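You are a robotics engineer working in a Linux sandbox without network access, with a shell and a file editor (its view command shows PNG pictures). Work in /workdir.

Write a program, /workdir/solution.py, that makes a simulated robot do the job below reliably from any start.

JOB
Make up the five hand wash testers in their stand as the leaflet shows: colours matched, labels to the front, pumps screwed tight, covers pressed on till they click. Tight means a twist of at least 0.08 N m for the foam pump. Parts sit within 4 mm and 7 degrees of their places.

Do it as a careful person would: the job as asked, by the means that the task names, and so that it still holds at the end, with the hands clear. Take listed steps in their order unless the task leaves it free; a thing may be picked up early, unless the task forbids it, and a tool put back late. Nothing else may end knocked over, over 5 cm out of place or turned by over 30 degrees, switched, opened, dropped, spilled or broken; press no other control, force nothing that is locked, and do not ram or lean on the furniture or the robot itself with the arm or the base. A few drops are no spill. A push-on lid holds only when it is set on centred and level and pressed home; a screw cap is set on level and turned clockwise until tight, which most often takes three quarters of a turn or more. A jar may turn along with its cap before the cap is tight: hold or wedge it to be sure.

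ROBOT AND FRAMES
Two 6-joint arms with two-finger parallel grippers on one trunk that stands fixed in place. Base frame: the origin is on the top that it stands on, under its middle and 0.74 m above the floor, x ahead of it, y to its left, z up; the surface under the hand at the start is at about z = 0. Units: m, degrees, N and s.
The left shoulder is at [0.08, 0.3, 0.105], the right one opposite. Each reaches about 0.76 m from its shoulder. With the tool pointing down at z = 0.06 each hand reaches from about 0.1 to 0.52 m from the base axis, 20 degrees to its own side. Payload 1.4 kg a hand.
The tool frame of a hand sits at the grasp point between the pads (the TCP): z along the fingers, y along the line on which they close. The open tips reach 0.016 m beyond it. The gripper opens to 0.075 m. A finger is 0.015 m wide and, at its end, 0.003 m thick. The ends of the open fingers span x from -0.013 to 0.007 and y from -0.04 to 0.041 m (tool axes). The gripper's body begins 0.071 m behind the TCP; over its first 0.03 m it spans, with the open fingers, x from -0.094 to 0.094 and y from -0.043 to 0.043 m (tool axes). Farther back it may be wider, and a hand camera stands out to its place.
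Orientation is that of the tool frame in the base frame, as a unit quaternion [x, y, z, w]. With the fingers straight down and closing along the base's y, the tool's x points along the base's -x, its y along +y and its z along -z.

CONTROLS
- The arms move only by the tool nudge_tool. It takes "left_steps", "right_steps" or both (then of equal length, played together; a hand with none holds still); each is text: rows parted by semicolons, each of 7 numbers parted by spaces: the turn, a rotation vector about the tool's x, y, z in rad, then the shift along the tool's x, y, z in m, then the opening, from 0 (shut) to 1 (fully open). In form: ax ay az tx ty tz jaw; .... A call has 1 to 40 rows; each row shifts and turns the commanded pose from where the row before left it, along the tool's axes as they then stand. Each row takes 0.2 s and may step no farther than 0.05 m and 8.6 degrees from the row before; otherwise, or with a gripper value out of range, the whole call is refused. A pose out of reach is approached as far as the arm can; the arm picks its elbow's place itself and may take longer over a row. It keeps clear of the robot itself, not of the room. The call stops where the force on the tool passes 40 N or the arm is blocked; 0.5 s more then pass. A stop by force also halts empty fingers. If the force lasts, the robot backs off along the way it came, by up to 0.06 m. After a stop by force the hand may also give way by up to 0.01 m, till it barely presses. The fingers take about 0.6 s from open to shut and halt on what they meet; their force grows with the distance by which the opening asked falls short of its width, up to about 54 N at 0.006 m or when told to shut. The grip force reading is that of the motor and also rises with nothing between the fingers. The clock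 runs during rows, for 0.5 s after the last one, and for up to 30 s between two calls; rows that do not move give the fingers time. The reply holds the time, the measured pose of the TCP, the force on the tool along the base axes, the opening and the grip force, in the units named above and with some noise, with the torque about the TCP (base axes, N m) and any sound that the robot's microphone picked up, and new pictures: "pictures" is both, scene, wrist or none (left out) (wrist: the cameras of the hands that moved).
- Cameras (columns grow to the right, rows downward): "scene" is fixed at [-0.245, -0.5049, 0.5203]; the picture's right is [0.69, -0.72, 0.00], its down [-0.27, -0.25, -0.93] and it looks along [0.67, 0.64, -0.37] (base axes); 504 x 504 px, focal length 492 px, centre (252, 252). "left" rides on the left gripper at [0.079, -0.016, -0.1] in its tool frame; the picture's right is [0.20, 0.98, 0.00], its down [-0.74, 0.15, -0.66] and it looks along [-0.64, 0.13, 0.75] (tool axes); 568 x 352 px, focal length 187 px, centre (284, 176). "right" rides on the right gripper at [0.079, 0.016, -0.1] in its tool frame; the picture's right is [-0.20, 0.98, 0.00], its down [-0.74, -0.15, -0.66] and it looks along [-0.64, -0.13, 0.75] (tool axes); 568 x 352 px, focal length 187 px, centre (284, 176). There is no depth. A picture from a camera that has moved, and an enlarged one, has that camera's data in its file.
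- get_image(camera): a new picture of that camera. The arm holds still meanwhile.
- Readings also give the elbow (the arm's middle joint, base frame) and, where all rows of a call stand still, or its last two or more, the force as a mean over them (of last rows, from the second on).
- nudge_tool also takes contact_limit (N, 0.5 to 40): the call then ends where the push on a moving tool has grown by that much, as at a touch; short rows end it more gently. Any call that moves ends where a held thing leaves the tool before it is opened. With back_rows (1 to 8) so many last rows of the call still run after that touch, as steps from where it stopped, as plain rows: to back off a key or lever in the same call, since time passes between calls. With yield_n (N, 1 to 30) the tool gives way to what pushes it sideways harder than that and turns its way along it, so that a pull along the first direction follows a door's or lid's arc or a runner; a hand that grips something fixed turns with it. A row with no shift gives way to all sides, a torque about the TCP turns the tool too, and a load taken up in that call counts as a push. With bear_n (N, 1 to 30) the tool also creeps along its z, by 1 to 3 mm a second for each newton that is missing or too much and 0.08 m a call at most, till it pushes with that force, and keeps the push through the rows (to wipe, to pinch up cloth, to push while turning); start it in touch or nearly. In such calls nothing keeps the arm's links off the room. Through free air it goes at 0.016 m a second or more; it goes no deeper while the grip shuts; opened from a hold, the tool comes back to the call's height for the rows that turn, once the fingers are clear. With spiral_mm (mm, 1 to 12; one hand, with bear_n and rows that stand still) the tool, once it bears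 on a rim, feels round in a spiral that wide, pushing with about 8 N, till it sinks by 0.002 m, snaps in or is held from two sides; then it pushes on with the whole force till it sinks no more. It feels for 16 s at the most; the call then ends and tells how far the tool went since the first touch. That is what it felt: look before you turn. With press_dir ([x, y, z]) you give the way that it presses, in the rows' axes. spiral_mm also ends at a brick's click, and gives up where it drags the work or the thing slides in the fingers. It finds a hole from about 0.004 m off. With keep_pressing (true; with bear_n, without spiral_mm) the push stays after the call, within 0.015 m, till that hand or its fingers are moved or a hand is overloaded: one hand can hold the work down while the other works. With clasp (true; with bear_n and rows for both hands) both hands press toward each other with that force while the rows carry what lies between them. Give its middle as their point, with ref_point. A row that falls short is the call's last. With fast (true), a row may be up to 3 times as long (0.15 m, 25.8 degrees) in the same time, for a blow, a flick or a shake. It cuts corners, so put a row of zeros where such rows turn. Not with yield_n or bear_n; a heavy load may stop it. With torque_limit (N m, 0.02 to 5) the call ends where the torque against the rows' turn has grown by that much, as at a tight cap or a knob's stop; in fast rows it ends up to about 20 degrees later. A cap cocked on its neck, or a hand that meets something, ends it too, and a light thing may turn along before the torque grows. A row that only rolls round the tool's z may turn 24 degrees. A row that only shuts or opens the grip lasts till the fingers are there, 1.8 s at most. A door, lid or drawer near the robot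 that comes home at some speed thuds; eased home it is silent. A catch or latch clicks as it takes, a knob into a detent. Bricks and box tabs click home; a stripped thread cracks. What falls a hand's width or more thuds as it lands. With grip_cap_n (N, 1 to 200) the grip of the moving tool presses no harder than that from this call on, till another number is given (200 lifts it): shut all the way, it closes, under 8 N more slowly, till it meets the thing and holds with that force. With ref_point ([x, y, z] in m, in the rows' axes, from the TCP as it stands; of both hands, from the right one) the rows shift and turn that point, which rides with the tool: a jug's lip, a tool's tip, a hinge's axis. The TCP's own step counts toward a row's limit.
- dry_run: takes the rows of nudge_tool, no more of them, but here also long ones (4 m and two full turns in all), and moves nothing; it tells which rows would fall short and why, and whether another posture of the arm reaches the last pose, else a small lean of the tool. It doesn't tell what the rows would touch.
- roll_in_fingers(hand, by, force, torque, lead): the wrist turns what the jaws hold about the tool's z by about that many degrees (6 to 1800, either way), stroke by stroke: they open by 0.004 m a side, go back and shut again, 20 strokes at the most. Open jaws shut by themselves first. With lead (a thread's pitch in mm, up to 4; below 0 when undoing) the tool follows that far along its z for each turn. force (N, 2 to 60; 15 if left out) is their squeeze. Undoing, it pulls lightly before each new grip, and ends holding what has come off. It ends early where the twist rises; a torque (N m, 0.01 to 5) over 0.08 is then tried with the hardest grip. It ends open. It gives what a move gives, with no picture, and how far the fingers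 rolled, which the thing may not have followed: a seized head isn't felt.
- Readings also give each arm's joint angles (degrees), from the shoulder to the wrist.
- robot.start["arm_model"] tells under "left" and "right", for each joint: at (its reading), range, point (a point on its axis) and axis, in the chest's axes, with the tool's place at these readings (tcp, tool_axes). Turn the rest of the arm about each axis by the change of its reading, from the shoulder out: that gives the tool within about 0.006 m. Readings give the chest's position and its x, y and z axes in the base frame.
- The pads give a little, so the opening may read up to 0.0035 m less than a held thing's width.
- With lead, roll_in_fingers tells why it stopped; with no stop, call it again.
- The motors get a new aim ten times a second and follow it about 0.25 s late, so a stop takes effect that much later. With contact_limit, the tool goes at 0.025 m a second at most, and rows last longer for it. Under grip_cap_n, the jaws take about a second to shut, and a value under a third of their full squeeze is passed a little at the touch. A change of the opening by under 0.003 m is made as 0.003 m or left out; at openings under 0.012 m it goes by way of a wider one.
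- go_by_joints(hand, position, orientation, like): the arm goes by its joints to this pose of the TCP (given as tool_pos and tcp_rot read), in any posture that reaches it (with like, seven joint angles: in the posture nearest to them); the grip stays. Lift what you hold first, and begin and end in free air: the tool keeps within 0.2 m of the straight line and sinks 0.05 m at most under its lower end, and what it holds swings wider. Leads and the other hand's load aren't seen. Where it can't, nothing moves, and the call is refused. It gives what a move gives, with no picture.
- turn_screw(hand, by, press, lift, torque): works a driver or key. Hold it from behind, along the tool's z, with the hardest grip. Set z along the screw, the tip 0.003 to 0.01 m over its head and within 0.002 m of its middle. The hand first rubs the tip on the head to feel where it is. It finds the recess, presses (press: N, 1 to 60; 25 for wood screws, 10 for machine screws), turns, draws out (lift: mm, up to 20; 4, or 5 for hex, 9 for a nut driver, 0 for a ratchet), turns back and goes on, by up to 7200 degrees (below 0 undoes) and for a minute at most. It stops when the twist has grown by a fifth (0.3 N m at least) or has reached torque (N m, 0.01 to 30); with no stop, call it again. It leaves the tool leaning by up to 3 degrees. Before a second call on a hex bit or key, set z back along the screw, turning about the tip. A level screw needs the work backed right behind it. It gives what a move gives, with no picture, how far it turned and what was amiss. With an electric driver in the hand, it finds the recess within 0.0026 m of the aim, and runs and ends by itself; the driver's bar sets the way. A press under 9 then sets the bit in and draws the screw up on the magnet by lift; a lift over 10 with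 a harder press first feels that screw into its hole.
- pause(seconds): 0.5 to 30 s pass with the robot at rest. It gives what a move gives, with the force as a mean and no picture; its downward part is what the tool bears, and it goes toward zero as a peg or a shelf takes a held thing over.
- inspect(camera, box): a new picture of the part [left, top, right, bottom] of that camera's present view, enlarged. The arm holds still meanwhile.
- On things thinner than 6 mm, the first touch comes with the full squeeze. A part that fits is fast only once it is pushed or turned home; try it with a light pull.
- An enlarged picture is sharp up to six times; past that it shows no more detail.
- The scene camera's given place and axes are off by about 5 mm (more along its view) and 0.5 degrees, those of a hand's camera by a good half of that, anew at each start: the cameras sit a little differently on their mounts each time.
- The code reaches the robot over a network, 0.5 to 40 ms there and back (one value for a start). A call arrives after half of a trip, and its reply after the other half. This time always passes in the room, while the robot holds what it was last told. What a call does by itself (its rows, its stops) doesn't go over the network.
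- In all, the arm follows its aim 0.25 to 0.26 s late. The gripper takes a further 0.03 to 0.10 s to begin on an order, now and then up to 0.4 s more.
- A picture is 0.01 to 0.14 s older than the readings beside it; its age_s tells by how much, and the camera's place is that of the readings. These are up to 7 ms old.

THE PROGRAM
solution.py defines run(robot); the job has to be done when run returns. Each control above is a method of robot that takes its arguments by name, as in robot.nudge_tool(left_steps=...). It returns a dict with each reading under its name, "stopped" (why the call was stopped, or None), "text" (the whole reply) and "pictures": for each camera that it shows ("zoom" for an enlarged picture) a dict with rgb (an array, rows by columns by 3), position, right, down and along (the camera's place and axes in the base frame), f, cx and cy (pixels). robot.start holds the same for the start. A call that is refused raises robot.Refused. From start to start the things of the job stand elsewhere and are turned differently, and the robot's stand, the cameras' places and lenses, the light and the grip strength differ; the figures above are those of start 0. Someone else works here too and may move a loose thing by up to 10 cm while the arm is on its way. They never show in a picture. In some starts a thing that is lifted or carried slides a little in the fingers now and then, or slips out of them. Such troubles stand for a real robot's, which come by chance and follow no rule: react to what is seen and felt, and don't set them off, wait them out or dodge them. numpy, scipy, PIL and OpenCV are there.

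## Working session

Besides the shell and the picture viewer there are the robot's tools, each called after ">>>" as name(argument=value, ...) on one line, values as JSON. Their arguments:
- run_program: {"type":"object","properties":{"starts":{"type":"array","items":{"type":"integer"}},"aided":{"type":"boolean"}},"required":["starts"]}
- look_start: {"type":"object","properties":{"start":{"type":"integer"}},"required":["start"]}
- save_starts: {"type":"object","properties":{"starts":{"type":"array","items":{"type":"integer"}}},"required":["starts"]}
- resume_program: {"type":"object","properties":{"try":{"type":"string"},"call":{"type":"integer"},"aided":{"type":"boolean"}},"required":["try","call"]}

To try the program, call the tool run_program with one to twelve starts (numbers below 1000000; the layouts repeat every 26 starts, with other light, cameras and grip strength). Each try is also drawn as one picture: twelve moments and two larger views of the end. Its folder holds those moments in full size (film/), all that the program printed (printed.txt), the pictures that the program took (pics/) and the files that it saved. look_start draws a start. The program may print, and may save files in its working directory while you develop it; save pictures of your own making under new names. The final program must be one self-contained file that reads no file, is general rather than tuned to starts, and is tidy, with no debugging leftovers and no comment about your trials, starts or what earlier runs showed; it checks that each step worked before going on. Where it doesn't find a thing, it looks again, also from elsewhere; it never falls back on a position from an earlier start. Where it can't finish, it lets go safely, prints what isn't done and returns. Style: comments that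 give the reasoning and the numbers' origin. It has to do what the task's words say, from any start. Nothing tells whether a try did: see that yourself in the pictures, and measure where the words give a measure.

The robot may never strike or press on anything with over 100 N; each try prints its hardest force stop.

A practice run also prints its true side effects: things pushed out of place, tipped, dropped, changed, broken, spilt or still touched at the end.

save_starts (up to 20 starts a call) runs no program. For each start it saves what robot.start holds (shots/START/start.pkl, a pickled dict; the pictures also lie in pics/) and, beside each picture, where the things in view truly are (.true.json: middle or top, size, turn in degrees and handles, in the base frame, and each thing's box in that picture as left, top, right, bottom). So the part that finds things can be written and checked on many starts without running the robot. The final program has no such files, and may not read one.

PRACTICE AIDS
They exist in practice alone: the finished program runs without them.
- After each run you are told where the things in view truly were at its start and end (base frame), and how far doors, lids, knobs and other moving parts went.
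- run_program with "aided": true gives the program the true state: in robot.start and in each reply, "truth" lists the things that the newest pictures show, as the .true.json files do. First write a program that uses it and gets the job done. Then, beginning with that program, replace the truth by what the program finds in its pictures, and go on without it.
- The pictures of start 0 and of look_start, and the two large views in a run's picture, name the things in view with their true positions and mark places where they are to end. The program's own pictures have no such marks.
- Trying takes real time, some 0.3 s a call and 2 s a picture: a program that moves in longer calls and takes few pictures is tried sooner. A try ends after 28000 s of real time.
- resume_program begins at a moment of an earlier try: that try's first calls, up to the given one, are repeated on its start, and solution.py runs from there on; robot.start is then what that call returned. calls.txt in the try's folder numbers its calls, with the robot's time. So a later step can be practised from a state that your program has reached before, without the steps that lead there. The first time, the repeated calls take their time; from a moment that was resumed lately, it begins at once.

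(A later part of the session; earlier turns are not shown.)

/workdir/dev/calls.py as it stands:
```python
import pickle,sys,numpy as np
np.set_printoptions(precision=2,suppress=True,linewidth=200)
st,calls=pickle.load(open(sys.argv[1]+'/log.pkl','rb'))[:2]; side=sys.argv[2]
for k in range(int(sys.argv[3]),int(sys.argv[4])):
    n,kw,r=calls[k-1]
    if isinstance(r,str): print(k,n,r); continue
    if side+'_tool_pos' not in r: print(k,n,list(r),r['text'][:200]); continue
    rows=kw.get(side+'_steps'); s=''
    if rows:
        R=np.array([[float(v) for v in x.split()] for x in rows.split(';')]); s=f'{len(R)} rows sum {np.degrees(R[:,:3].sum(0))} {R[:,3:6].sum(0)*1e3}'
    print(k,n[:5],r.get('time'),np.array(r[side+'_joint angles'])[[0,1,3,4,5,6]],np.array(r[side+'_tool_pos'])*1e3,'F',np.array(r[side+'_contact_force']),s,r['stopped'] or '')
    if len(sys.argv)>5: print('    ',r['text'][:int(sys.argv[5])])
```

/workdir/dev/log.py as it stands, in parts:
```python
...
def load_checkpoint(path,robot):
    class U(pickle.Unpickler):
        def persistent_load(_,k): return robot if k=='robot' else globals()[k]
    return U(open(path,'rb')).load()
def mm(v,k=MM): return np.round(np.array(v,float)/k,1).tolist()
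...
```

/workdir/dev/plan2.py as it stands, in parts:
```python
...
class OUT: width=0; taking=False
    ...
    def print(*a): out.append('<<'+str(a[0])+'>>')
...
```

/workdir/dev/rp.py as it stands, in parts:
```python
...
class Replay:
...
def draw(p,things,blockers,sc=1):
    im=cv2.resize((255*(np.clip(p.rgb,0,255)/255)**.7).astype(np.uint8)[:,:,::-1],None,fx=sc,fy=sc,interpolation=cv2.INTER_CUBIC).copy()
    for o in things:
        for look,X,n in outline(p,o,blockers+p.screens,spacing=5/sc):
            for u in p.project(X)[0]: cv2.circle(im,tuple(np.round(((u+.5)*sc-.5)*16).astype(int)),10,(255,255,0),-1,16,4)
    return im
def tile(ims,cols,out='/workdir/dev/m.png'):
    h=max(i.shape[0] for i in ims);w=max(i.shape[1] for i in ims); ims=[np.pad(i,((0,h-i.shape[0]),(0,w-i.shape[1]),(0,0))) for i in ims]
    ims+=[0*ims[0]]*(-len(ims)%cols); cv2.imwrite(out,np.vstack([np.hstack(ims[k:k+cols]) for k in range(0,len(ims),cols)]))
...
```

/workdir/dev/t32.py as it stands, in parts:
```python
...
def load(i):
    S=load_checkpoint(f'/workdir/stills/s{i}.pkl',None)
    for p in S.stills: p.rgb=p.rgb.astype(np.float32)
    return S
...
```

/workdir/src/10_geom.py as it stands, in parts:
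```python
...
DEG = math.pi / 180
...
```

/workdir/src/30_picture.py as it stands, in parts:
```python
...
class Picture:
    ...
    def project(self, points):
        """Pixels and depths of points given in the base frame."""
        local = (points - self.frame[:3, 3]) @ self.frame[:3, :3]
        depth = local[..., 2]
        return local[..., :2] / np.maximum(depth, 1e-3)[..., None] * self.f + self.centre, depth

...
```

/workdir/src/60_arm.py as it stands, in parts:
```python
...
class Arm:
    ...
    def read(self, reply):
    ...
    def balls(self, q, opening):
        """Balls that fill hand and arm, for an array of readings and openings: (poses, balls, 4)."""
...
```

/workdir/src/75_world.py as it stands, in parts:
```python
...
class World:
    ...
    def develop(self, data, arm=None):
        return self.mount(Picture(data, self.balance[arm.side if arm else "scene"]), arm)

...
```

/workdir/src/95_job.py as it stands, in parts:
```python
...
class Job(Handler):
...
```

>>> run_program(starts=[52,64,44,57,58,65,66,61], aided=true)

```text
start 52: the program ran to its end; ended at 1482 s after 1276 calls; force stops 0; side effects: none; picture: runs/032_start52/film.png
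truly, at the start (base frame, m): tester stand middle [0.286, 0.166, 0.017], turned -97.0 degrees; tester bottle middle [0.444, 0.204, 0.044], turned -13.0 degrees; tester bottle middle [0.251, 0.459, 0.044], turned 131.0 degrees; tester bottle middle [0.442, 0.346, 0.044], turned 136.0 degrees; tester bottle middle [0.46, 0.452, 0.044], turned 71.0 degrees; tester bottle middle [0.529, 0.442, 0.044], turned -170.0 degrees; foam pump middle [0.425, 0.03, 0.065], turned -98.0 degrees; pump cover middle [0.381, 0.318, 0.017], turned 85.0 degrees; foam pump middle [0.405, -0.119, 0.065], turned -48.0 degrees; pump cover middle [0.429, 0.264, 0.017], turned 111.0 degrees; foam pump middle [0.432, 0.079, 0.065], turned 2.0 degrees; pump cover middle [0.396, 0.422, 0.017], turned 76.0 degrees; foam pump middle [0.418, -0.02, 0.065], turned 52.0 degrees; pump cover middle [0.416, 0.145, 0.017], turned 96.0 degrees; foam pump middle [0.411, -0.069, 0.065], turned 102.0 degrees; pump cover middle [0.349, 0.492, 0.017], turned -128.0 degrees
truly, at the end (base frame, m): tester stand middle [0.286, 0.166, 0.017], turned -97.0 degrees; tester bottle middle [0.304, 0.316, 0.052], turned -97.0 degrees; tester bottle middle [0.295, 0.241, 0.052], turned -97.0 degrees; tester bottle middle [0.286, 0.166, 0.052], turned -96.0 degrees; tester bottle middle [0.278, 0.09, 0.052], turned -97.0 degrees; tester bottle middle [0.269, 0.015, 0.052], turned -96.0 degrees; foam pump middle [0.304, 0.316, 0.075], turned 4.0 degrees; pump cover middle [0.304, 0.316, 0.116], turned 131.0 degrees; foam pump middle [0.295, 0.241, 0.075], turned -41.0 degrees; pump cover middle [0.295, 0.241, 0.116], turned 60.0 degrees; foam pump middle [0.286, 0.166, 0.075], turned -20.0 degrees; pump cover middle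 [0.286, 0.166, 0.116], turned 22.0 degrees; foam pump middle [0.278, 0.09, 0.075], turned 61.0 degrees; pump cover middle [0.278, 0.09, 0.116], turned 83.0 degrees; foam pump middle [0.269, 0.015, 0.075], turned 125.0 degrees; pump cover middle [0.269, 0.015, 0.116], turned 109.0 degrees
the green bottle is not as it was
the green bottle is not as it was
All five testers are made up.
cpu 244 wall 1822

start 64: the program ran to its end; ended at 1528 s after 1260 calls; force stops 0; side effects: none; picture: runs/032_start64/film.png
truly, at the start (base frame, m): tester stand middle [0.308, 0.076, 0.017], turned -86.0 degrees; tester bottle middle [0.605, 0.388, 0.044], turned -131.0 degrees; tester bottle middle [0.337, 0.364, 0.044], turned 57.0 degrees; tester bottle middle [0.508, 0.108, 0.044], turned 34.0 degrees; tester bottle middle [0.488, 0.31, 0.044], turned -1.0 degrees; tester bottle middle [0.506, 0.189, 0.044], turned -65.0 degrees; foam pump middle [0.456, -0.065, 0.065], turned -97.0 degrees; pump cover middle [0.398, 0.223, 0.017], turned -23.0 degrees; foam pump middle [0.438, -0.214, 0.065], turned -47.0 degrees; pump cover middle [0.446, 0.166, 0.017], turned 77.0 degrees; foam pump middle [0.462, -0.016, 0.065], turned 3.0 degrees; pump cover middle [0.507, 0.256, 0.017], turned 80.0 degrees; foam pump middle [0.45, -0.115, 0.065], turned 53.0 degrees; pump cover middle [0.397, 0.087, 0.017], turned -24.0 degrees; foam pump middle [0.444, -0.165, 0.065], turned 103.0 degrees; pump cover middle [0.393, 0.282, 0.017], turned 103.0 degrees
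truly, at the end (base frame, m): tester stand middle [0.308, 0.076, 0.017], turned -86.0 degrees; tester bottle middle [0.296, 0.228, 0.052], turned -85.0 degrees; tester bottle middle [0.301, 0.151, 0.052], turned -86.0 degrees; tester bottle middle [0.308, 0.076, 0.052], turned -84.0 degrees; tester bottle middle [0.313, 0.0, 0.052], turned -87.0 degrees; tester bottle middle [0.319, -0.075, 0.052], turned -85.0 degrees; foam pump middle [0.296, 0.228, 0.075], turned -133.0 degrees; pump cover middle [0.296, 0.228, 0.116], turned -7.0 degrees; foam pump middle [0.301, 0.151, 0.075], turned -23.0 degrees; pump cover middle [0.301, 0.151, 0.116], turned 92.0 degrees; foam pump middle [0.308, 0.076, 0.075], turned -11.0 degrees; pump cover middle [0.308, 0.076, 0.116], turned 23.0 degrees; foam pump middle [0.313, 0.0, 0.075], turned 90.0 degrees; pump cover middle [0.313, 0.0, 0.116], turned -37.0 degrees; foam pump middle [0.319, -0.075, 0.075], turned 120.0 degrees; pump cover middle [0.319, -0.075, 0.116], turned 63.0 degrees
All five testers are made up.
cpu 218 wall 1872

start 44: the program ran to its end; ended at 1586 s after 1311 calls; force stops 0; side effects: none; picture: runs/032_start44/film.png
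truly, at the start (base frame, m): tester stand middle [0.215, 0.16, 0.017], turned -85.0 degrees; tester bottle middle [0.344, 0.448, 0.044], turned 31.0 degrees; tester bottle middle [0.489, 0.462, 0.044], turned 127.0 degrees; tester bottle middle [0.422, 0.246, 0.044], turned -56.0 degrees; tester bottle middle [0.391, 0.345, 0.044], turned -40.0 degrees; foam pump middle [0.382, 0.04, 0.065], turned -92.0 degrees; pump cover middle [0.302, 0.328, 0.017], turned -112.0 degrees; foam pump middle [0.376, -0.11, 0.065], turned -42.0 degrees; pump cover middle [0.353, 0.152, 0.017], turned 102.0 degrees; foam pump middle [0.383, 0.09, 0.065], turned 8.0 degrees; pump cover middle [0.249, 0.397, 0.017], turned 93.0 degrees; foam pump middle [0.38, -0.01, 0.065], turned 58.0 degrees; pump cover middle [0.349, 0.213, 0.017], turned 121.0 degrees; foam pump middle [0.378, -0.06, 0.065], turned 108.0 degrees; pump cover middle [0.251, 0.471, 0.017], turned -1.0 degrees; figure one tile middle [0.356, -0.312, 0.032], turned -90.0 degrees
truly, at the end (base frame, m): tester stand middle [0.215, 0.16, 0.017], turned -85.0 degrees; tester bottle middle [0.203, 0.311, 0.052], turned -84.0 degrees; tester bottle middle [0.208, 0.236, 0.052], turned -85.0 degrees; tester bottle middle [0.216, 0.161, 0.052], turned -85.0 degrees; tester bottle middle [0.221, 0.084, 0.052], turned -86.0 degrees; tester bottle middle [0.228, 0.009, 0.052], turned -84.0 degrees; foam pump middle [0.203, 0.311, 0.075], turned -71.0 degrees; pump cover middle [0.203, 0.311, 0.116], turned -76.0 degrees; foam pump middle [0.208, 0.236, 0.075], turned 91.0 degrees; pump cover middle [0.208, 0.236, 0.116], turned 2.0 degrees; foam pump middle [0.216, 0.161, 0.075], turned 3.0 degrees; pump cover middle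 [0.216, 0.161, 0.116], turned 85.0 degrees; foam pump middle [0.221, 0.084, 0.075], turned 38.0 degrees; pump cover middle [0.221, 0.084, 0.116], turned 33.0 degrees; foam pump middle [0.228, 0.009, 0.075], turned 131.0 degrees; pump cover middle [0.228, 0.009, 0.116], turned -145.0 degrees
the left arm was held up
the left arm was held up
All five testers are made up.
cpu 261 wall 1976

start 57: the program ran to its end; ended at 1597 s after 1282 calls; force stops 0; side effects: none; picture: runs/032_start57/film.png
truly, at the start (base frame, m): tester stand middle [0.221, 0.167, 0.017], turned -82.0 degrees; tester bottle middle [0.322, 0.031, 0.044], turned -83.0 degrees; tester bottle middle [0.408, 0.476, 0.044], turned 136.0 degrees; tester bottle middle [0.422, 0.212, 0.044], turned 159.0 degrees; tester bottle middle [0.39, 0.401, 0.044], turned 122.0 degrees; tester bottle middle [0.258, 0.41, 0.044], turned 110.0 degrees; foam pump middle [0.408, 0.051, 0.065], turned -90.0 degrees; pump cover middle [0.393, 0.309, 0.017], turned 66.0 degrees; foam pump middle [0.407, -0.169, 0.022], turned -126.0 degrees; pump cover middle [0.357, 0.24, 0.017], turned 78.0 degrees; foam pump middle [0.408, 0.101, 0.065], turned 10.0 degrees; pump cover middle [0.333, 0.332, 0.017], turned 72.0 degrees; foam pump middle [0.409, 0.001, 0.065], turned 60.0 degrees; pump cover middle [0.341, 0.182, 0.017], turned 56.0 degrees; foam pump middle [0.409, -0.049, 0.065], turned 110.0 degrees; pump cover middle [0.322, 0.495, 0.017], turned -103.0 degrees
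truly, at the end (base frame, m): tester stand middle [0.221, 0.167, 0.017], turned -82.0 degrees; tester bottle middle [0.2, 0.318, 0.052], turned -81.0 degrees; tester bottle middle [0.211, 0.243, 0.052], turned -82.0 degrees; tester bottle middle [0.221, 0.167, 0.052], turned -81.0 degrees; tester bottle middle [0.231, 0.092, 0.052], turned -83.0 degrees; tester bottle middle [0.241, 0.017, 0.052], turned -82.0 degrees; foam pump middle [0.2, 0.318, 0.075], turned -53.0 degrees; pump cover middle [0.2, 0.318, 0.116], turned 106.0 degrees; foam pump middle [0.211, 0.243, 0.075], turned 130.0 degrees; pump cover middle [0.211, 0.243, 0.116], turned 105.0 degrees; foam pump middle [0.221, 0.167, 0.075], turned -41.0 degrees; pump cover middle [0.221, 0.167, 0.116], turned -15.0 degrees; foam pump middle [0.231, 0.092, 0.075], turned 50.0 degrees; pump cover middle [0.231, 0.092, 0.116], turned 51.0 degrees; foam pump middle [0.241, 0.017, 0.075], turned 129.0 degrees; pump cover middle [0.241, 0.017, 0.116], turned 111.0 degrees
the yellow pump is not in its place
the left arm was held up
the left arm was held up
All five testers are made up.
cpu 228 wall 1905

start 58: the program ran to its end; ended at 1450 s after 1100 calls; force stops 0; side effects: none; picture: runs/032_start58/film.png
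truly, at the start (base frame, m): tester stand middle [0.234, 0.054, 0.017], turned -83.0 degrees; tester bottle middle [0.217, 0.361, 0.044], turned -32.0 degrees; tester bottle middle [0.318, 0.417, 0.044], turned 29.0 degrees; tester bottle middle [0.498, -0.235, 0.044], turned 16.0 degrees; tester bottle middle [0.424, 0.187, 0.044], turned 158.0 degrees; tester bottle middle [0.455, 0.349, 0.044], turned 171.0 degrees; foam pump middle [0.4, -0.055, 0.065], turned -90.0 degrees; pump cover middle [0.437, 0.12, 0.017], turned 119.0 degrees; foam pump middle [0.382, -0.286, 0.022], turned -133.0 degrees; pump cover middle [0.331, 0.139, 0.017], turned 107.0 degrees; foam pump middle [0.4, -0.005, 0.065], turned 10.0 degrees; pump cover middle [0.445, 0.263, 0.017], turned 86.0 degrees; foam pump middle [0.4, -0.105, 0.065], turned 60.0 degrees; pump cover middle [0.341, 0.068, 0.017], turned 82.0 degrees; foam pump middle [0.4, -0.155, 0.065], turned 110.0 degrees; pump cover middle [0.32, 0.338, 0.017], turned 71.0 degrees
truly, at the end (base frame, m): tester stand middle [0.234, 0.054, 0.017], turned -83.0 degrees; tester bottle middle [0.215, 0.204, 0.052], turned -82.0 degrees; tester bottle middle [0.224, 0.128, 0.052], turned -83.0 degrees; tester bottle middle [0.234, 0.054, 0.052], turned -81.0 degrees; tester bottle middle [0.244, -0.021, 0.052], turned -83.0 degrees; tester bottle middle [0.253, -0.097, 0.052], turned -83.0 degrees; foam pump middle [0.215, 0.204, 0.075], turned -99.0 degrees; pump cover middle [0.215, 0.204, 0.116], turned 131.0 degrees; foam pump middle [0.224, 0.128, 0.075], turned -130.0 degrees; pump cover middle [0.224, 0.128, 0.116], turned 164.0 degrees; foam pump middle [0.234, 0.054, 0.075], turned 9.0 degrees; pump cover middle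 [0.234, 0.054, 0.116], turned 38.0 degrees; foam pump middle [0.244, -0.021, 0.075], turned 96.0 degrees; pump cover middle [0.244, -0.021, 0.116], turned 115.0 degrees; foam pump middle [0.253, -0.097, 0.075], turned 120.0 degrees; pump cover middle [0.253, -0.097, 0.116], turned -23.0 degrees
All five testers are made up.
cpu 221 wall 1772

start 65: the program ran to its end; ended at 407 s after 330 calls; force stops 0; side effects: pb pump neem is still touched; picture: runs/032_start65/film.png
truly, at the start (base frame, m): tester stand middle [0.288, 0.056, 0.017], turned -78.0 degrees; tester bottle middle [0.559, 0.341, 0.044], turned 144.0 degrees; tester bottle middle [0.42, 0.41, 0.044], turned -84.0 degrees; tester bottle middle [0.489, 0.199, 0.044], turned 112.0 degrees; tester bottle middle [0.487, 0.31, 0.044], turned 90.0 degrees; tester bottle middle [0.263, 0.355, 0.044], turned -14.0 degrees; foam pump middle [0.442, -0.078, 0.065], turned -78.0 degrees; pump cover middle [0.399, 0.231, 0.017], turned 94.0 degrees; pump cover middle [0.4, 0.115, 0.017], turned 75.0 degrees; foam pump middle [0.511, 0.083, 0.022], turned 62.0 degrees; pump cover middle [0.388, 0.3, 0.017], turned 96.0 degrees; foam pump middle [0.452, -0.127, 0.065], turned 72.0 degrees; pump cover middle [0.434, 0.047, 0.017], turned -40.0 degrees; foam pump middle [0.463, -0.176, 0.065], turned 122.0 degrees; pump cover middle [0.354, 0.382, 0.017], turned 81.0 degrees; figure four tile middle [0.41, -0.328, 0.032], turned -90.0 degrees
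truly, at the end (base frame, m): tester stand middle [0.288, 0.056, 0.017], turned -78.0 degrees; tester bottle middle [0.255, 0.204, 0.052], turned -78.0 degrees; tester bottle middle [0.271, 0.13, 0.052], turned -77.0 degrees; tester bottle middle [0.288, 0.055, 0.052], turned -78.0 degrees; tester bottle middle [0.304, -0.019, 0.052], turned -78.0 degrees; tester bottle middle [0.321, -0.092, 0.052], turned -78.0 degrees; foam pump middle [0.442, -0.078, 0.065], turned -78.0 degrees; pump cover middle [0.399, 0.231, 0.017], turned 94.0 degrees; foam pump middle [0.473, -0.225, 0.065], turned -28.0 degrees; pump cover middle [0.4, 0.115, 0.017], turned 75.0 degrees; foam pump middle [0.164, -0.049, 0.059], turned -61.0 degrees; pump cover middle [0.388, 0.3, 0.017], turned 96.0 degrees; foam pump middle [0.452, -0.127, 0.065], turned 72.0 degrees; pump cover middle [0.434, 0.047, 0.017], turned -40.0 degrees; foam pump middle [0.463, -0.176, 0.065], turned 122.0 degrees; pump cover middle [0.354, 0.382, 0.017], turned 81.0 degrees
Traceback (most recent call last):
  File "solution.py", line 1838, in trials
    for frame in likeliest(part, arm.frame @ slid(part.state), pictures, self.world.known(part), 4):
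                 ~~~~~~~~~^^^^^^^^^^^^^^^^^^^^^^^^^^^^^^^^^^^^^^^^^^^^^^^^^^^^^^^^^^^^^^^^^^^^^^^^^
  File "solution.py", line 1076, in likeliest
    while len(best) < count and score.max(initial=0) > 0.1:
                                ^^^^^^^^^
AttributeError: 'int' object has no attribute 'max'

cpu 106 wall 581

start 66: the program ran to its end; ended at 1593 s after 1307 calls; force stops 0; side effects: none; picture: runs/032_start66/film.png
truly, at the start (base frame, m): tester stand middle [0.205, 0.035, 0.017], turned -91.0 degrees; tester bottle middle [0.422, 0.324, 0.044], turned -78.0 degrees; tester bottle middle [0.236, 0.381, 0.044], turned 112.0 degrees; tester bottle middle [0.407, 0.122, 0.044], turned -87.0 degrees; tester bottle middle [0.488, 0.376, 0.044], turned 133.0 degrees; tester bottle middle [0.402, 0.24, 0.044], turned 37.0 degrees; foam pump middle [0.361, -0.062, 0.065], turned -93.0 degrees; pump cover middle [0.276, 0.229, 0.017], turned 82.0 degrees; foam pump middle [0.365, -0.256, 0.022], turned 34.0 degrees; pump cover middle [0.283, 0.173, 0.017], turned 69.0 degrees; foam pump middle [0.363, -0.012, 0.065], turned 7.0 degrees; pump cover middle [0.317, 0.293, 0.017], turned 74.0 degrees; foam pump middle [0.358, -0.112, 0.065], turned 57.0 degrees; pump cover middle [0.331, 0.102, 0.017], turned 75.0 degrees; foam pump middle [0.356, -0.162, 0.065], turned 107.0 degrees; pump cover middle [0.352, 0.376, 0.017], turned 159.0 degrees
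truly, at the end (base frame, m): tester stand middle [0.205, 0.035, 0.017], turned -91.0 degrees; tester bottle middle [0.206, 0.187, 0.052], turned -91.0 degrees; tester bottle middle [0.206, 0.111, 0.052], turned -91.0 degrees; tester bottle middle [0.204, 0.034, 0.052], turned -91.0 degrees; tester bottle middle [0.204, -0.042, 0.052], turned -91.0 degrees; tester bottle middle [0.203, -0.117, 0.052], turned -89.0 degrees; foam pump middle [0.206, 0.187, 0.075], turned -123.0 degrees; pump cover middle [0.206, 0.187, 0.116], turned 50.0 degrees; foam pump middle [0.206, 0.111, 0.075], turned 63.0 degrees; pump cover middle [0.206, 0.111, 0.116], turned -46.0 degrees; foam pump middle [0.204, 0.034, 0.075], turned 6.0 degrees; pump cover middle [0.204, 0.034, 0.116], turned -32.0 degrees; foam pump middle [0.204, -0.042, 0.075], turned -98.0 degrees; pump cover middle [0.204, -0.042, 0.116], turned -16.0 degrees; foam pump middle [0.203, -0.117, 0.075], turned 122.0 degrees; pump cover middle [0.203, -0.117, 0.116], turned 106.0 degrees
the blue pump is not in its place
the green cover is not as it was
All five testers are made up.
cpu 251 wall 1977

start 61: the program ran to its end; ended at 1684 s after 1333 calls; force stops 0; side effects: none; picture: runs/032_start61/film.png
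truly, at the start (base frame, m): tester stand middle [0.153, 0.031, 0.017], turned -95.0 degrees; tester bottle middle [0.362, 0.189, 0.044], turned -78.0 degrees; tester bottle middle [0.368, 0.378, 0.044], turned 106.0 degrees; tester bottle middle [0.259, -0.016, 0.044], turned 34.0 degrees; tester bottle middle [0.524, 0.372, 0.044], turned -10.0 degrees; tester bottle middle [0.171, 0.326, 0.044], turned -73.0 degrees; foam pump middle [0.357, -0.062, 0.065], turned -91.0 degrees; pump cover middle [0.257, 0.233, 0.017], turned 110.0 degrees; foam pump middle [0.363, -0.254, 0.022], turned 138.0 degrees; pump cover middle [0.264, 0.153, 0.017], turned 111.0 degrees; foam pump middle [0.358, -0.012, 0.065], turned 9.0 degrees; pump cover middle [0.354, 0.275, 0.017], turned 91.0 degrees; foam pump middle [0.356, -0.112, 0.065], turned 59.0 degrees; pump cover middle [0.252, 0.092, 0.017], turned 76.0 degrees; foam pump middle [0.355, -0.162, 0.065], turned 109.0 degrees; pump cover middle [0.3, 0.37, 0.017], turned 82.0 degrees
truly, at the end (base frame, m): tester stand middle [0.153, 0.032, 0.017], turned -95.0 degrees; tester bottle middle [0.166, 0.183, 0.052], turned -94.0 degrees; tester bottle middle [0.159, 0.107, 0.052], turned -95.0 degrees; tester bottle middle [0.154, 0.032, 0.052], turned -94.0 degrees; tester bottle middle [0.148, -0.044, 0.052], turned -94.0 degrees; tester bottle middle [0.141, -0.119, 0.052], turned -94.0 degrees; foam pump middle [0.166, 0.183, 0.075], turned -125.0 degrees; pump cover middle [0.166, 0.183, 0.116], turned 101.0 degrees; foam pump middle [0.159, 0.107, 0.075], turned 48.0 degrees; pump cover middle [0.159, 0.107, 0.116], turned 106.0 degrees; foam pump middle [0.154, 0.032, 0.075], turned -1.0 degrees; pump cover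 middle [0.154, 0.032, 0.116], turned -52.0 degrees; foam pump middle [0.148, -0.044, 0.075], turned 53.0 degrees; pump cover middle [0.148, -0.044, 0.116], turned 71.0 degrees; foam pump middle [0.141, -0.119, 0.075], turned 118.0 degrees; pump cover middle [0.141, -0.119, 0.116], turned -88.0 degrees
the right arm was held up
the left arm would come too near the robot itself
the left arm stopped: stopped in row 6 (left hand): the arm was blocked (forearm on something outside); the commanded pose is now the measured one
the left arm stopped: stopped in row 5 (left hand): the arm was blocked (forearm on something outside); the commanded pose is now the measured one
All five testers are made up.
cpu 301 wall 2101
```

```bash
cd /workdir; for r in 61 44 57; do echo == $r; W=150 grep -B2 -E '!!' runs/032_start$r/trace.txt | sed -E 's/true-est.*//; s/ +/ /g; s/; the commanded.*//' | cut -c1-150; done; grep -h SURVEY runs/032_*/trace.txt
```

```text
== 61
 383s c346 measure blue bottle 0.7 share 0.84 twist 0.0 
 383s c346 TAKE yellow pump right cost 21.9 w 19 tilt 41 lean 101 facing 0.0 [400.6, -219.9, 29.6] 
 395s c355 !! follow the right arm was held up
--
 454s c405 to home tilt 70
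 463s c407 shift right [379.9, -169.4, 362.4]
 463s c409 !! advance the left arm would come too near the robot itself
--
 1586s c1239 PRESS pink cover
 1589s c1241 shift right [278.0, -28.8, 272.0]
 1591s c1244 !! send the left arm stopped: stopped in row 6 (left hand): the arm was blocked (forearm on something outside)
 1593s c1245 PRESS pink cover
 1595s c1248 !! send the left arm stopped: stopped in row 5 (left hand): the arm was blocked (forearm on something outside)
== 44
 1456s c1175 measure yellow cover 0.6 share 0.93 twist -0.05 
 1456s c1175 PRESS yellow cover
 1476s c1193 !! follow the left arm was held up
--
 1541s c1271 PRESS pink cover
 1545s c1273 shift right [379.8, -32.0, 267.2]
 1562s c1290 !! follow the left arm was held up
== 57
 415s c351 measure yellow pump 11.3 share 0.65 twist 0.01 
 433s c360 NOT ON BASE yellow pump 0.18 
 433s c360 !! measure the yellow pump is not in its place
--
 1424s c1090 measure yellow cover 0.6 share 0.89 twist 0.04 
 1424s c1090 PRESS yellow cover
 1443s c1107 !! follow the left arm was held up
--
 1498s c1176 PRESS pink cover
 1502s c1178 shift right [177.8, -28.1, 273.5]
 1518s c1195 !! follow the left arm was held up
   42s c31 SURVEY [] wall 546.6 cpu 50
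   42s c31 SURVEY [] wall 547.3 cpu 33
   42s c31 SURVEY [] wall 549.5 cpu 37
   42s c31 SURVEY [] wall 446.1 cpu 53
   42s c31 SURVEY [] wall 448.7 cpu 57
   42s c31 SURVEY [] wall 448.5 cpu 36
   41s c31 SURVEY [] wall 448.0 cpu 35
   42s c31 SURVEY [] wall 447.1 cpu 38
```

```bash
cd /workdir && python3 dev/calls.py runs/032_start61 left 1236 1258 | grep -v "inspe\|get_i\|dry_r" | cut -c1-210; echo; python3 dev/calls.py runs/032_start44 left 1184 1196 | grep -v "inspe\|get_i\|dry_r"| cut -c1-210; echo;  python3 dev/calls.py runs/032_start57 left 1188 1197 | grep -v "inspe\|get_i\|dry_r"| cut -c1-210; echo; python3 dev/calls.py runs/032_start61 right 346 358 | grep -v "inspe\|get_i\|dry_r"| cut -c1-210
```

```text
1236 nudge 1586.4 [ 39.4 -33.1 112.   84.1  75.5 -33.3] [156.6 197.  191.1] F [0.4 0.  0.7] 7 rows sum [ 0.11  0.79 -0.87] [ -3.8    0.24 -59.32] 
1241 nudge 1589.0 [ 39.4 -33.1 112.   84.1  75.5 -33.3] [156.5 197.  191.1] F [ 0.3 -0.4 -0.1]  
1244 nudge 1590.9 [ 41.9 -33.8 113.9  79.3  85.3  -2.6] [161.9 192.7 185.8] F [3.7 2.7 0.7] 8 rows sum [ -9.28  -0.56 -27.51] [-8.52 -8.75  9.63] stopped in row 6 (left hand): the arm was blocked (forearm on so
1245 nudge 1592.6 [ 41.9 -33.8 113.9  79.3  85.2  -2.8] [161.9 192.4 185.9] F [ 1.5  1.4 -2.3] 5 rows sum [0. 0. 0.] [0. 0. 0.] 
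1246 go_by 1593.4 [ 41.8 -33.8 113.9  79.3  85.2  -2.8] [162.2 192.7 185.8] F [ 0.1 -0.2 -0.5]  
1248 nudge 1594.8 [ 46.2 -32.4 113.6  80.   92.   18.3] [158.  186.2 183.6] F [ 1.2 -0.2  1.8] 8 rows sum [ -8.93  -0.73 -28.64] [  1.71 -19.42   0.91] stopped in row 5 (left hand): the arm was blocked (forearm
1249 nudge 1596.5 [ 46.1 -32.4 113.5  80.   92.   18.3] [158.2 186.5 183.6] F [-0.1  0.7 -0.5] 5 rows sum [0. 0. 0.] [0. 0. 0.] 
1250 go_by 1597.4 [ 46.  -32.4 113.5  80.   92.   18.3] [158.4 186.6 183.6] F [ 0.6 -0.2 -0.2]  
1252 nudge 1599.9 [ 41.8 -32.4 113.2  81.8  75.3 -31.5] [156.2 187.2 185.6] F [1.5 1.  0.3] 10 rows sum [14.68 -0.72 45.87] [-0.05  1.79 -2.39] 
1254 nudge 1601.8 [ 44.9 -32.5 119.   75.7  76.2 -29.2] [157.3 176.5 161.6] F [-0.2 -0.2 -1.5] 5 rows sum [0.06 0.15 0.41] [-0.5  -0.17 24.64] 

1184 nudge 1464.4 [ 21.3 -40.3 125.2  67.2  87.3  -3.8] [208.6 236.6 154.9] F [-0.2 -0.1 -1.4] 4 rows sum [-0.13  0.08 -0.32] [0.05 0.44 0.23] 
1185 nudge 1465.8 [ 21.6 -40.6 125.5  67.1  87.5  -3.4] [207.8 236.3 154.1] F [-0.1  1.3  0.6] 4 rows sum [ 0.03 -0.05 -0.14] [-0.04 -0.2  -0.17] 
1186 nudge 1467.3 [ 21.5 -41.1 127.1  65.9  87.5  -3.4] [208.2 236.4 148. ] F [ 0.1 -0.1 -2.2] 5 rows sum [-0.05 -0.06  0.14] [ 3.76 -0.05  6.88] 
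1187 nudge 1469.1 [ 21.8 -40.8 127.4  66.1  87.8  -3.2] [206.8 237.  145.9] F [ 0.6 -0.6 11. ] 6 rows sum [ 0.59  9.8  -0.46] [38.   -2.01  7.83] 
1188 nudge 1470.4 [ 22.1 -40.9 127.5  66.4  88.1  -3.1] [205.6 237.7 144.7] F [ 1.6  0.7 16. ] 6 rows sum [ 0.39  6.53 -0.3 ] [24.48 -1.29  5.01] 
1189 nudge 1471.2 [ 22.1 -40.9 127.5  66.3  88.1  -3.2] [205.7 237.7 144.7] F [ 1.7  1.  16.6] 6 rows sum [ 0.34  5.72 -0.26] [20.9  -1.11  4.14] 
1190 nudge 1472.1 [ 22.1 -40.8 127.5  66.4  88.2  -3.1] [205.6 237.6 144.7] F [ 1.2  0.3 16.8] 6 rows sum [ 0.29  4.9  -0.22] [17.54 -0.93  3.36] 
1191 nudge 1473.0 [ 22.1 -40.8 127.5  66.4  88.2  -3.1] [205.6 237.6 144.7] F [ 0.1  0.6 17.1] 6 rows sum [ 0.24  4.08 -0.18] [14.37 -0.77  2.65] 
1192 nudge 1474.6 [ 22.1 -45.  125.9  55.7  87.8  -3. ] [242.6 221.4 184.8] F [-1.6 -0.9 -2.6] 5 rows sum [ -1.86 -31.04   1.43] [-113.46    5.65  -30.6 ] 
1193 nudge 1476.3 [ 22.9 -53.5 121.3  51.7  88.6  -3.2] [243.1 220.7 253.8] F [ 0.   0.2 -1.3] 6 rows sum [ -1.19 -15.4    0.66] [-47.59   1.46 -42.11] 
1195 nudge 1478.7 [ 22.9 -53.5 121.2  51.7  88.6  -3.2] [243.1 220.7 253.8] F [-0.2  1.7 -1.7]  

1188 nudge 1509.4 [ -4.1 -47.8 128.6  68.1  93.5   2.5] [202.2 318.5 152.5] F [ 0.7 -0.2  1.2] 5 rows sum [ 0.01 -0.05 -0.1 ] [ 4.13 -0.19  6.75] 
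1189 nudge 1511.2 [ -4.3 -47.6 128.9  68.5  93.1   2.7] [200.1 317.6 150. ] F [ 1.1  1.1 10.2] 6 rows sum [-0.13  9.62  0.48] [37.4   0.35  6.8 ] 
1190 nudge 1512.3 [ -4.2 -47.6 129.   68.7  93.2   2.7] [199.4 317.4 149.3] F [ 0.3  2.2 12. ] 6 rows sum [-0.09  6.41  0.29] [24.13  0.24  4.36] 
1191 nudge 1513.1 [ -4.1 -47.6 129.   68.7  93.2   2.7] [199.4 317.3 149.2] F [ 0.6  1.4 13.4] 6 rows sum [-0.08  5.61  0.24] [20.63  0.22  3.61] 
1192 nudge 1513.8 [ -4.1 -47.6 129.   68.7  93.2   2.7] [199.4 317.3 149.2] F [-0.2  0.5 12.6] 6 rows sum [-0.07  4.81  0.2 ] [17.33  0.2   2.92] 
1193 nudge 1514.7 [ -4.1 -47.6 129.   68.6  93.2   2.7] [199.4 317.3 149.2] F [ 1.4  1.2 12.3] 6 rows sum [-0.06  4.01  0.16] [14.21  0.17  2.3 ] 
1194 nudge 1516.3 [ -4.  -51.2 125.8  58.   94.1   2.3] [240.5 322.8 198.7] F [ 0.3  2.3 -1.7] 5 rows sum [  0.43 -30.46  -1.37] [-112.1    -0.83  -27.34] 
1195 nudge 1518.5 [ -1.1 -59.3 120.1  52.8  97.3   3.1] [238.8 322.  275.8] F [ 0.1 -2.4 -0.6] 8 rows sum [  0.18 -16.79  -0.83] [-58.19   0.41 -44.08] 
1196 go_by 1519.4 [ -1.1 -59.3 120.1  52.8  97.3   3.1] [238.8 322.1 275.9] F [-0.3  0.3 -0.5]  

348 nudge 390.7 [-21.4 -23.6 140.8  40.1  52.2 -60.3] [ 298.4 -316.5   68.9] F [0.  0.1 0.1] 15 rows sum [12.65 20.52  9.43] [328.05  -0.97  56.87] 
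352 nudge 393.0 [-13.9 -19.6 146.2  24.8  56.  -50.9] [ 318.3 -296.9   39.7] F [ 0.4 -0.3 -0.9] 6 rows sum [0.58 0.17 0.68] [ 1.5   1.44 40.41] 
355 nudge 394.9 [-11.5 -16.6 146.1  18.3  55.9 -49.7] [ 338.1 -289.6   38.1] F [-3.8 -0.7  7.2] 5 rows sum [-1.39  0.15 -1.12] [ 1.02 -0.91 19.76] 
356 go_by 395.6 [-11.6 -16.7 146.   18.3  55.8 -49.7] [ 338.5 -290.1   39.2] F [ 0.1 -0.7  1.6]  
357 nudge 397.6 [-22.  -25.2 140.3  39.   51.2 -61.1] [ 305.8 -319.2   80.1] F [ 0.2  1.  -0.9] 7 rows sum [ 0.37  0.03 -0.13] [ -2.27  -2.66 -60.73] 
```

```bash
cd /workdir && python3 -c "
exec(open('dev/rp.py').read()); exec(open('dev/log.py').read())
d='runs/032_start61'; R=Replay(d); ck=sorted(int(f.split('ck')[-1][:-4]) for f in glob.glob(d+'/ck*.pkl')); J=load_checkpoint(d+'/ck1239.pkl',R); a=J.arms[0]
print(a.chain.points.round(4),np.degrees(a.chain.at),np.degrees(a.chain.low),np.degrees(a.chain.high),a.offsets/DEG)
for k in (1236,1244,1248,1252,1254):
    r=R.calls[k-1][2]; a.read(r); B=a.balls(a.q[None],0)[0][-6:]; print(k,r['left_elbow'],mm(B[1,:3]),mm(J.planner.fixed[-1].shape.low[1]-B[:,1]-B[:,3]))
# nearest approach of elbow balls to the wall in all runs
for d in sorted(glob.glob('runs/032*')):
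    R=Replay(d); E=[(r['left_elbow'][1],k+1) for k,(n,kw,r) in enumerate(R.calls) if not isinstance(r,str) and 'left_elbow' in r]; print(d,sorted(E)[-4:])
"
```

```text
[[0.06 0.3  0.06]
 [0.08 0.3  0.1 ]
 [0.19 0.3  0.34]
 [0.44 0.3  0.36]
 [0.48 0.3  0.28]
 [0.44 0.3  0.25]] [ 0.52 25.02 76.18 79.06 89.44  0.77] [-148.    -88.     28.75  -88.     14.   -118.  ] [173. 118. 175.  88. 166. 118.] [ 0.95  0.2   0.2   1.49  2.58 -4.55]
1236 [-0.0361, 0.3791, 0.326] [-25.3, 375.1, 324.5] [59.6, 28.6, 78.1, 127.7, 177.2, 214.4]
1244 [-0.034, 0.3851, 0.3239] [-23.9, 381.1, 322.6] [55.8, 22.7, 75.1, 127.6, 180.1, 221.6]
1248 [-0.024, 0.3881, 0.3281] [-13.6, 383.7, 326.1] [54.4, 20.0, 77.0, 134.0, 190.9, 234.4]
1252 [-0.0311, 0.3813, 0.328] [-20.2, 377.3, 326.0] [58.3, 26.4, 79.0, 131.6, 184.2, 223.4]
1254 [-0.0259, 0.3861, 0.328] [-15.8, 382.2, 325.8] [55.3, 21.6, 79.2, 136.9, 194.6, 236.3]
runs/032_start44 [(0.4721, 814), (0.4721, 816), (0.4721, 817), (0.4721, 818)]
runs/032_start52 [(0.402, 277), (0.4021, 275), (0.4092, 271), (0.4209, 278)]
runs/032_start57 [(0.3622, 1094), (0.363, 1106), (0.37, 1107), (0.37, 1108)]
runs/032_start58 [(0.3681, 1093), (0.3681, 1094), (0.369, 1082), (0.369, 1084)]
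runs/032_start61 [(0.3881, 1248), (0.389, 1215), (0.3901, 1231), (0.3901, 1235)]
runs/032_start64 [(0.3352, 297), (0.3359, 293), (0.3471, 48), (0.3471, 51)]
runs/032_start65 [(0.3232, 177), (0.327, 173), (0.327, 263), (0.3599, 274)]
runs/032_start66 [(0.38, 1140), (0.3801, 1141), (0.3803, 1128), (0.381, 1137)]
```

```bash
cd /workdir && ls runs/032_start61/film | head -20 | tr '\n' ' '; ls runs/032_start61/pics | awk -F_ '$1>1180' | grep png | head -5; python3 - <<'E'
import cv2,numpy as np
ims=[cv2.imread(f'/workdir/shots/{i}/pics/000_scene.png') for i in (9,6)]
cv2.imwrite('/workdir/dev/m.png',np.hstack(ims))
E
```

```text
00_0s.png 01_72s.png 02_117s.png 03_187s.png 04_263s.png 05_412s.png 06_573s.png 07_849s.png 08_994s.png 09_1229s.png 10_1439s.png 11_1684s.png 1181_zoom.png
1184_right.png
1185_zoom.png
1186_zoom.png
1188_zoom.png
```

View /workdir/dev/m.png

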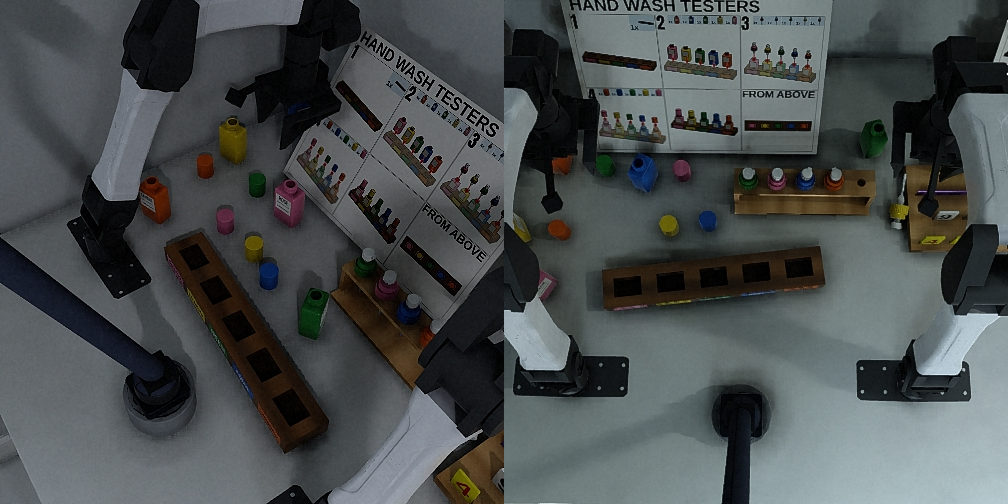

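```bash
cd /workdir && cat > dev/t38.py <<'E'
exec(open('/workdir/dev/rp.py').read())
class R: pass
ims=[]
for i in map(int,sys.argv[1:]):
    R.start=pickle.load(open(f'/workdir/shots/{i}/start.pkl','rb')); J=Job(R); p=J.world.develop(R.start['pictures']['scene']); im=draw(p,[],[],1)
    for a in J.arms:
        B=a.balls(a.q[None],.075)[0]; B=B[B[:,3]>.03]; px,d=p.project(B[:,:3])
        for u,z,r in zip(px,d,B[:,3]):
            if z>.05: cv2.circle(im,tuple(u.round().astype(int)),int(r*p.f/z),(0,255,255),1); cv2.circle(im,tuple(u.round().astype(int)),2,(0,0,255),-1)
    ims.append(im)
tile(ims,len(ims))
E
python3 - <<'E'
import pickle,numpy as np
for i in range(28):
    s=pickle.load(open(f'/workdir/shots/{i}/start.pkl','rb')); print(i,np.round(s['pictures']['scene']['position'],2),end='; ')
E
python3 dev/t38.py 0 9 13
```

```text
0 [-0.24 -0.5   0.52]; 1 [-0.2  -0.57  1.2 ]; 2 [ 0.07 -0.44  0.89]; 3 [-0.01 -0.39  0.91]; 4 [-0.04 -0.26  1.35]; 5 [-0.08 -0.47  0.8 ]; 6 [ 0.05 -0.02  1.05]; 7 [ 0.02 -0.36  0.93]; 8 [-0.03 -0.37  0.92]; 9 [-0.13 -0.42  0.87]; 10 [ 0.01 -0.4   0.86]; 11 [-0.16 -0.34  0.87]; 12 [ 0.05 -0.42  0.87]; 13 [-0.29 -0.98  1.21]; 14 [-0.1  -0.48  0.79]; 15 [-0.14 -0.52  0.71]; 16 [-0.1  -0.67  1.09]; 17 [-0.05 -0.35  0.88]; 18 [-0.08  0.03  0.64]; 19 [ 0.02 -0.49  0.81]; 20 [-0.39 -0.74  1.43]; 21 [ 0.   -0.4   0.86]; 22 [-0.12 -0.35  0.88]; 23 [-0.1  -0.45  0.83]; 24 [ 0.06 -0.43  0.85]; 25 [-0.08 -0.5   0.85]; 26 [-0.13 -0.44  0.74]; 27 [-0.29 -0.62  1.11]; 
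```

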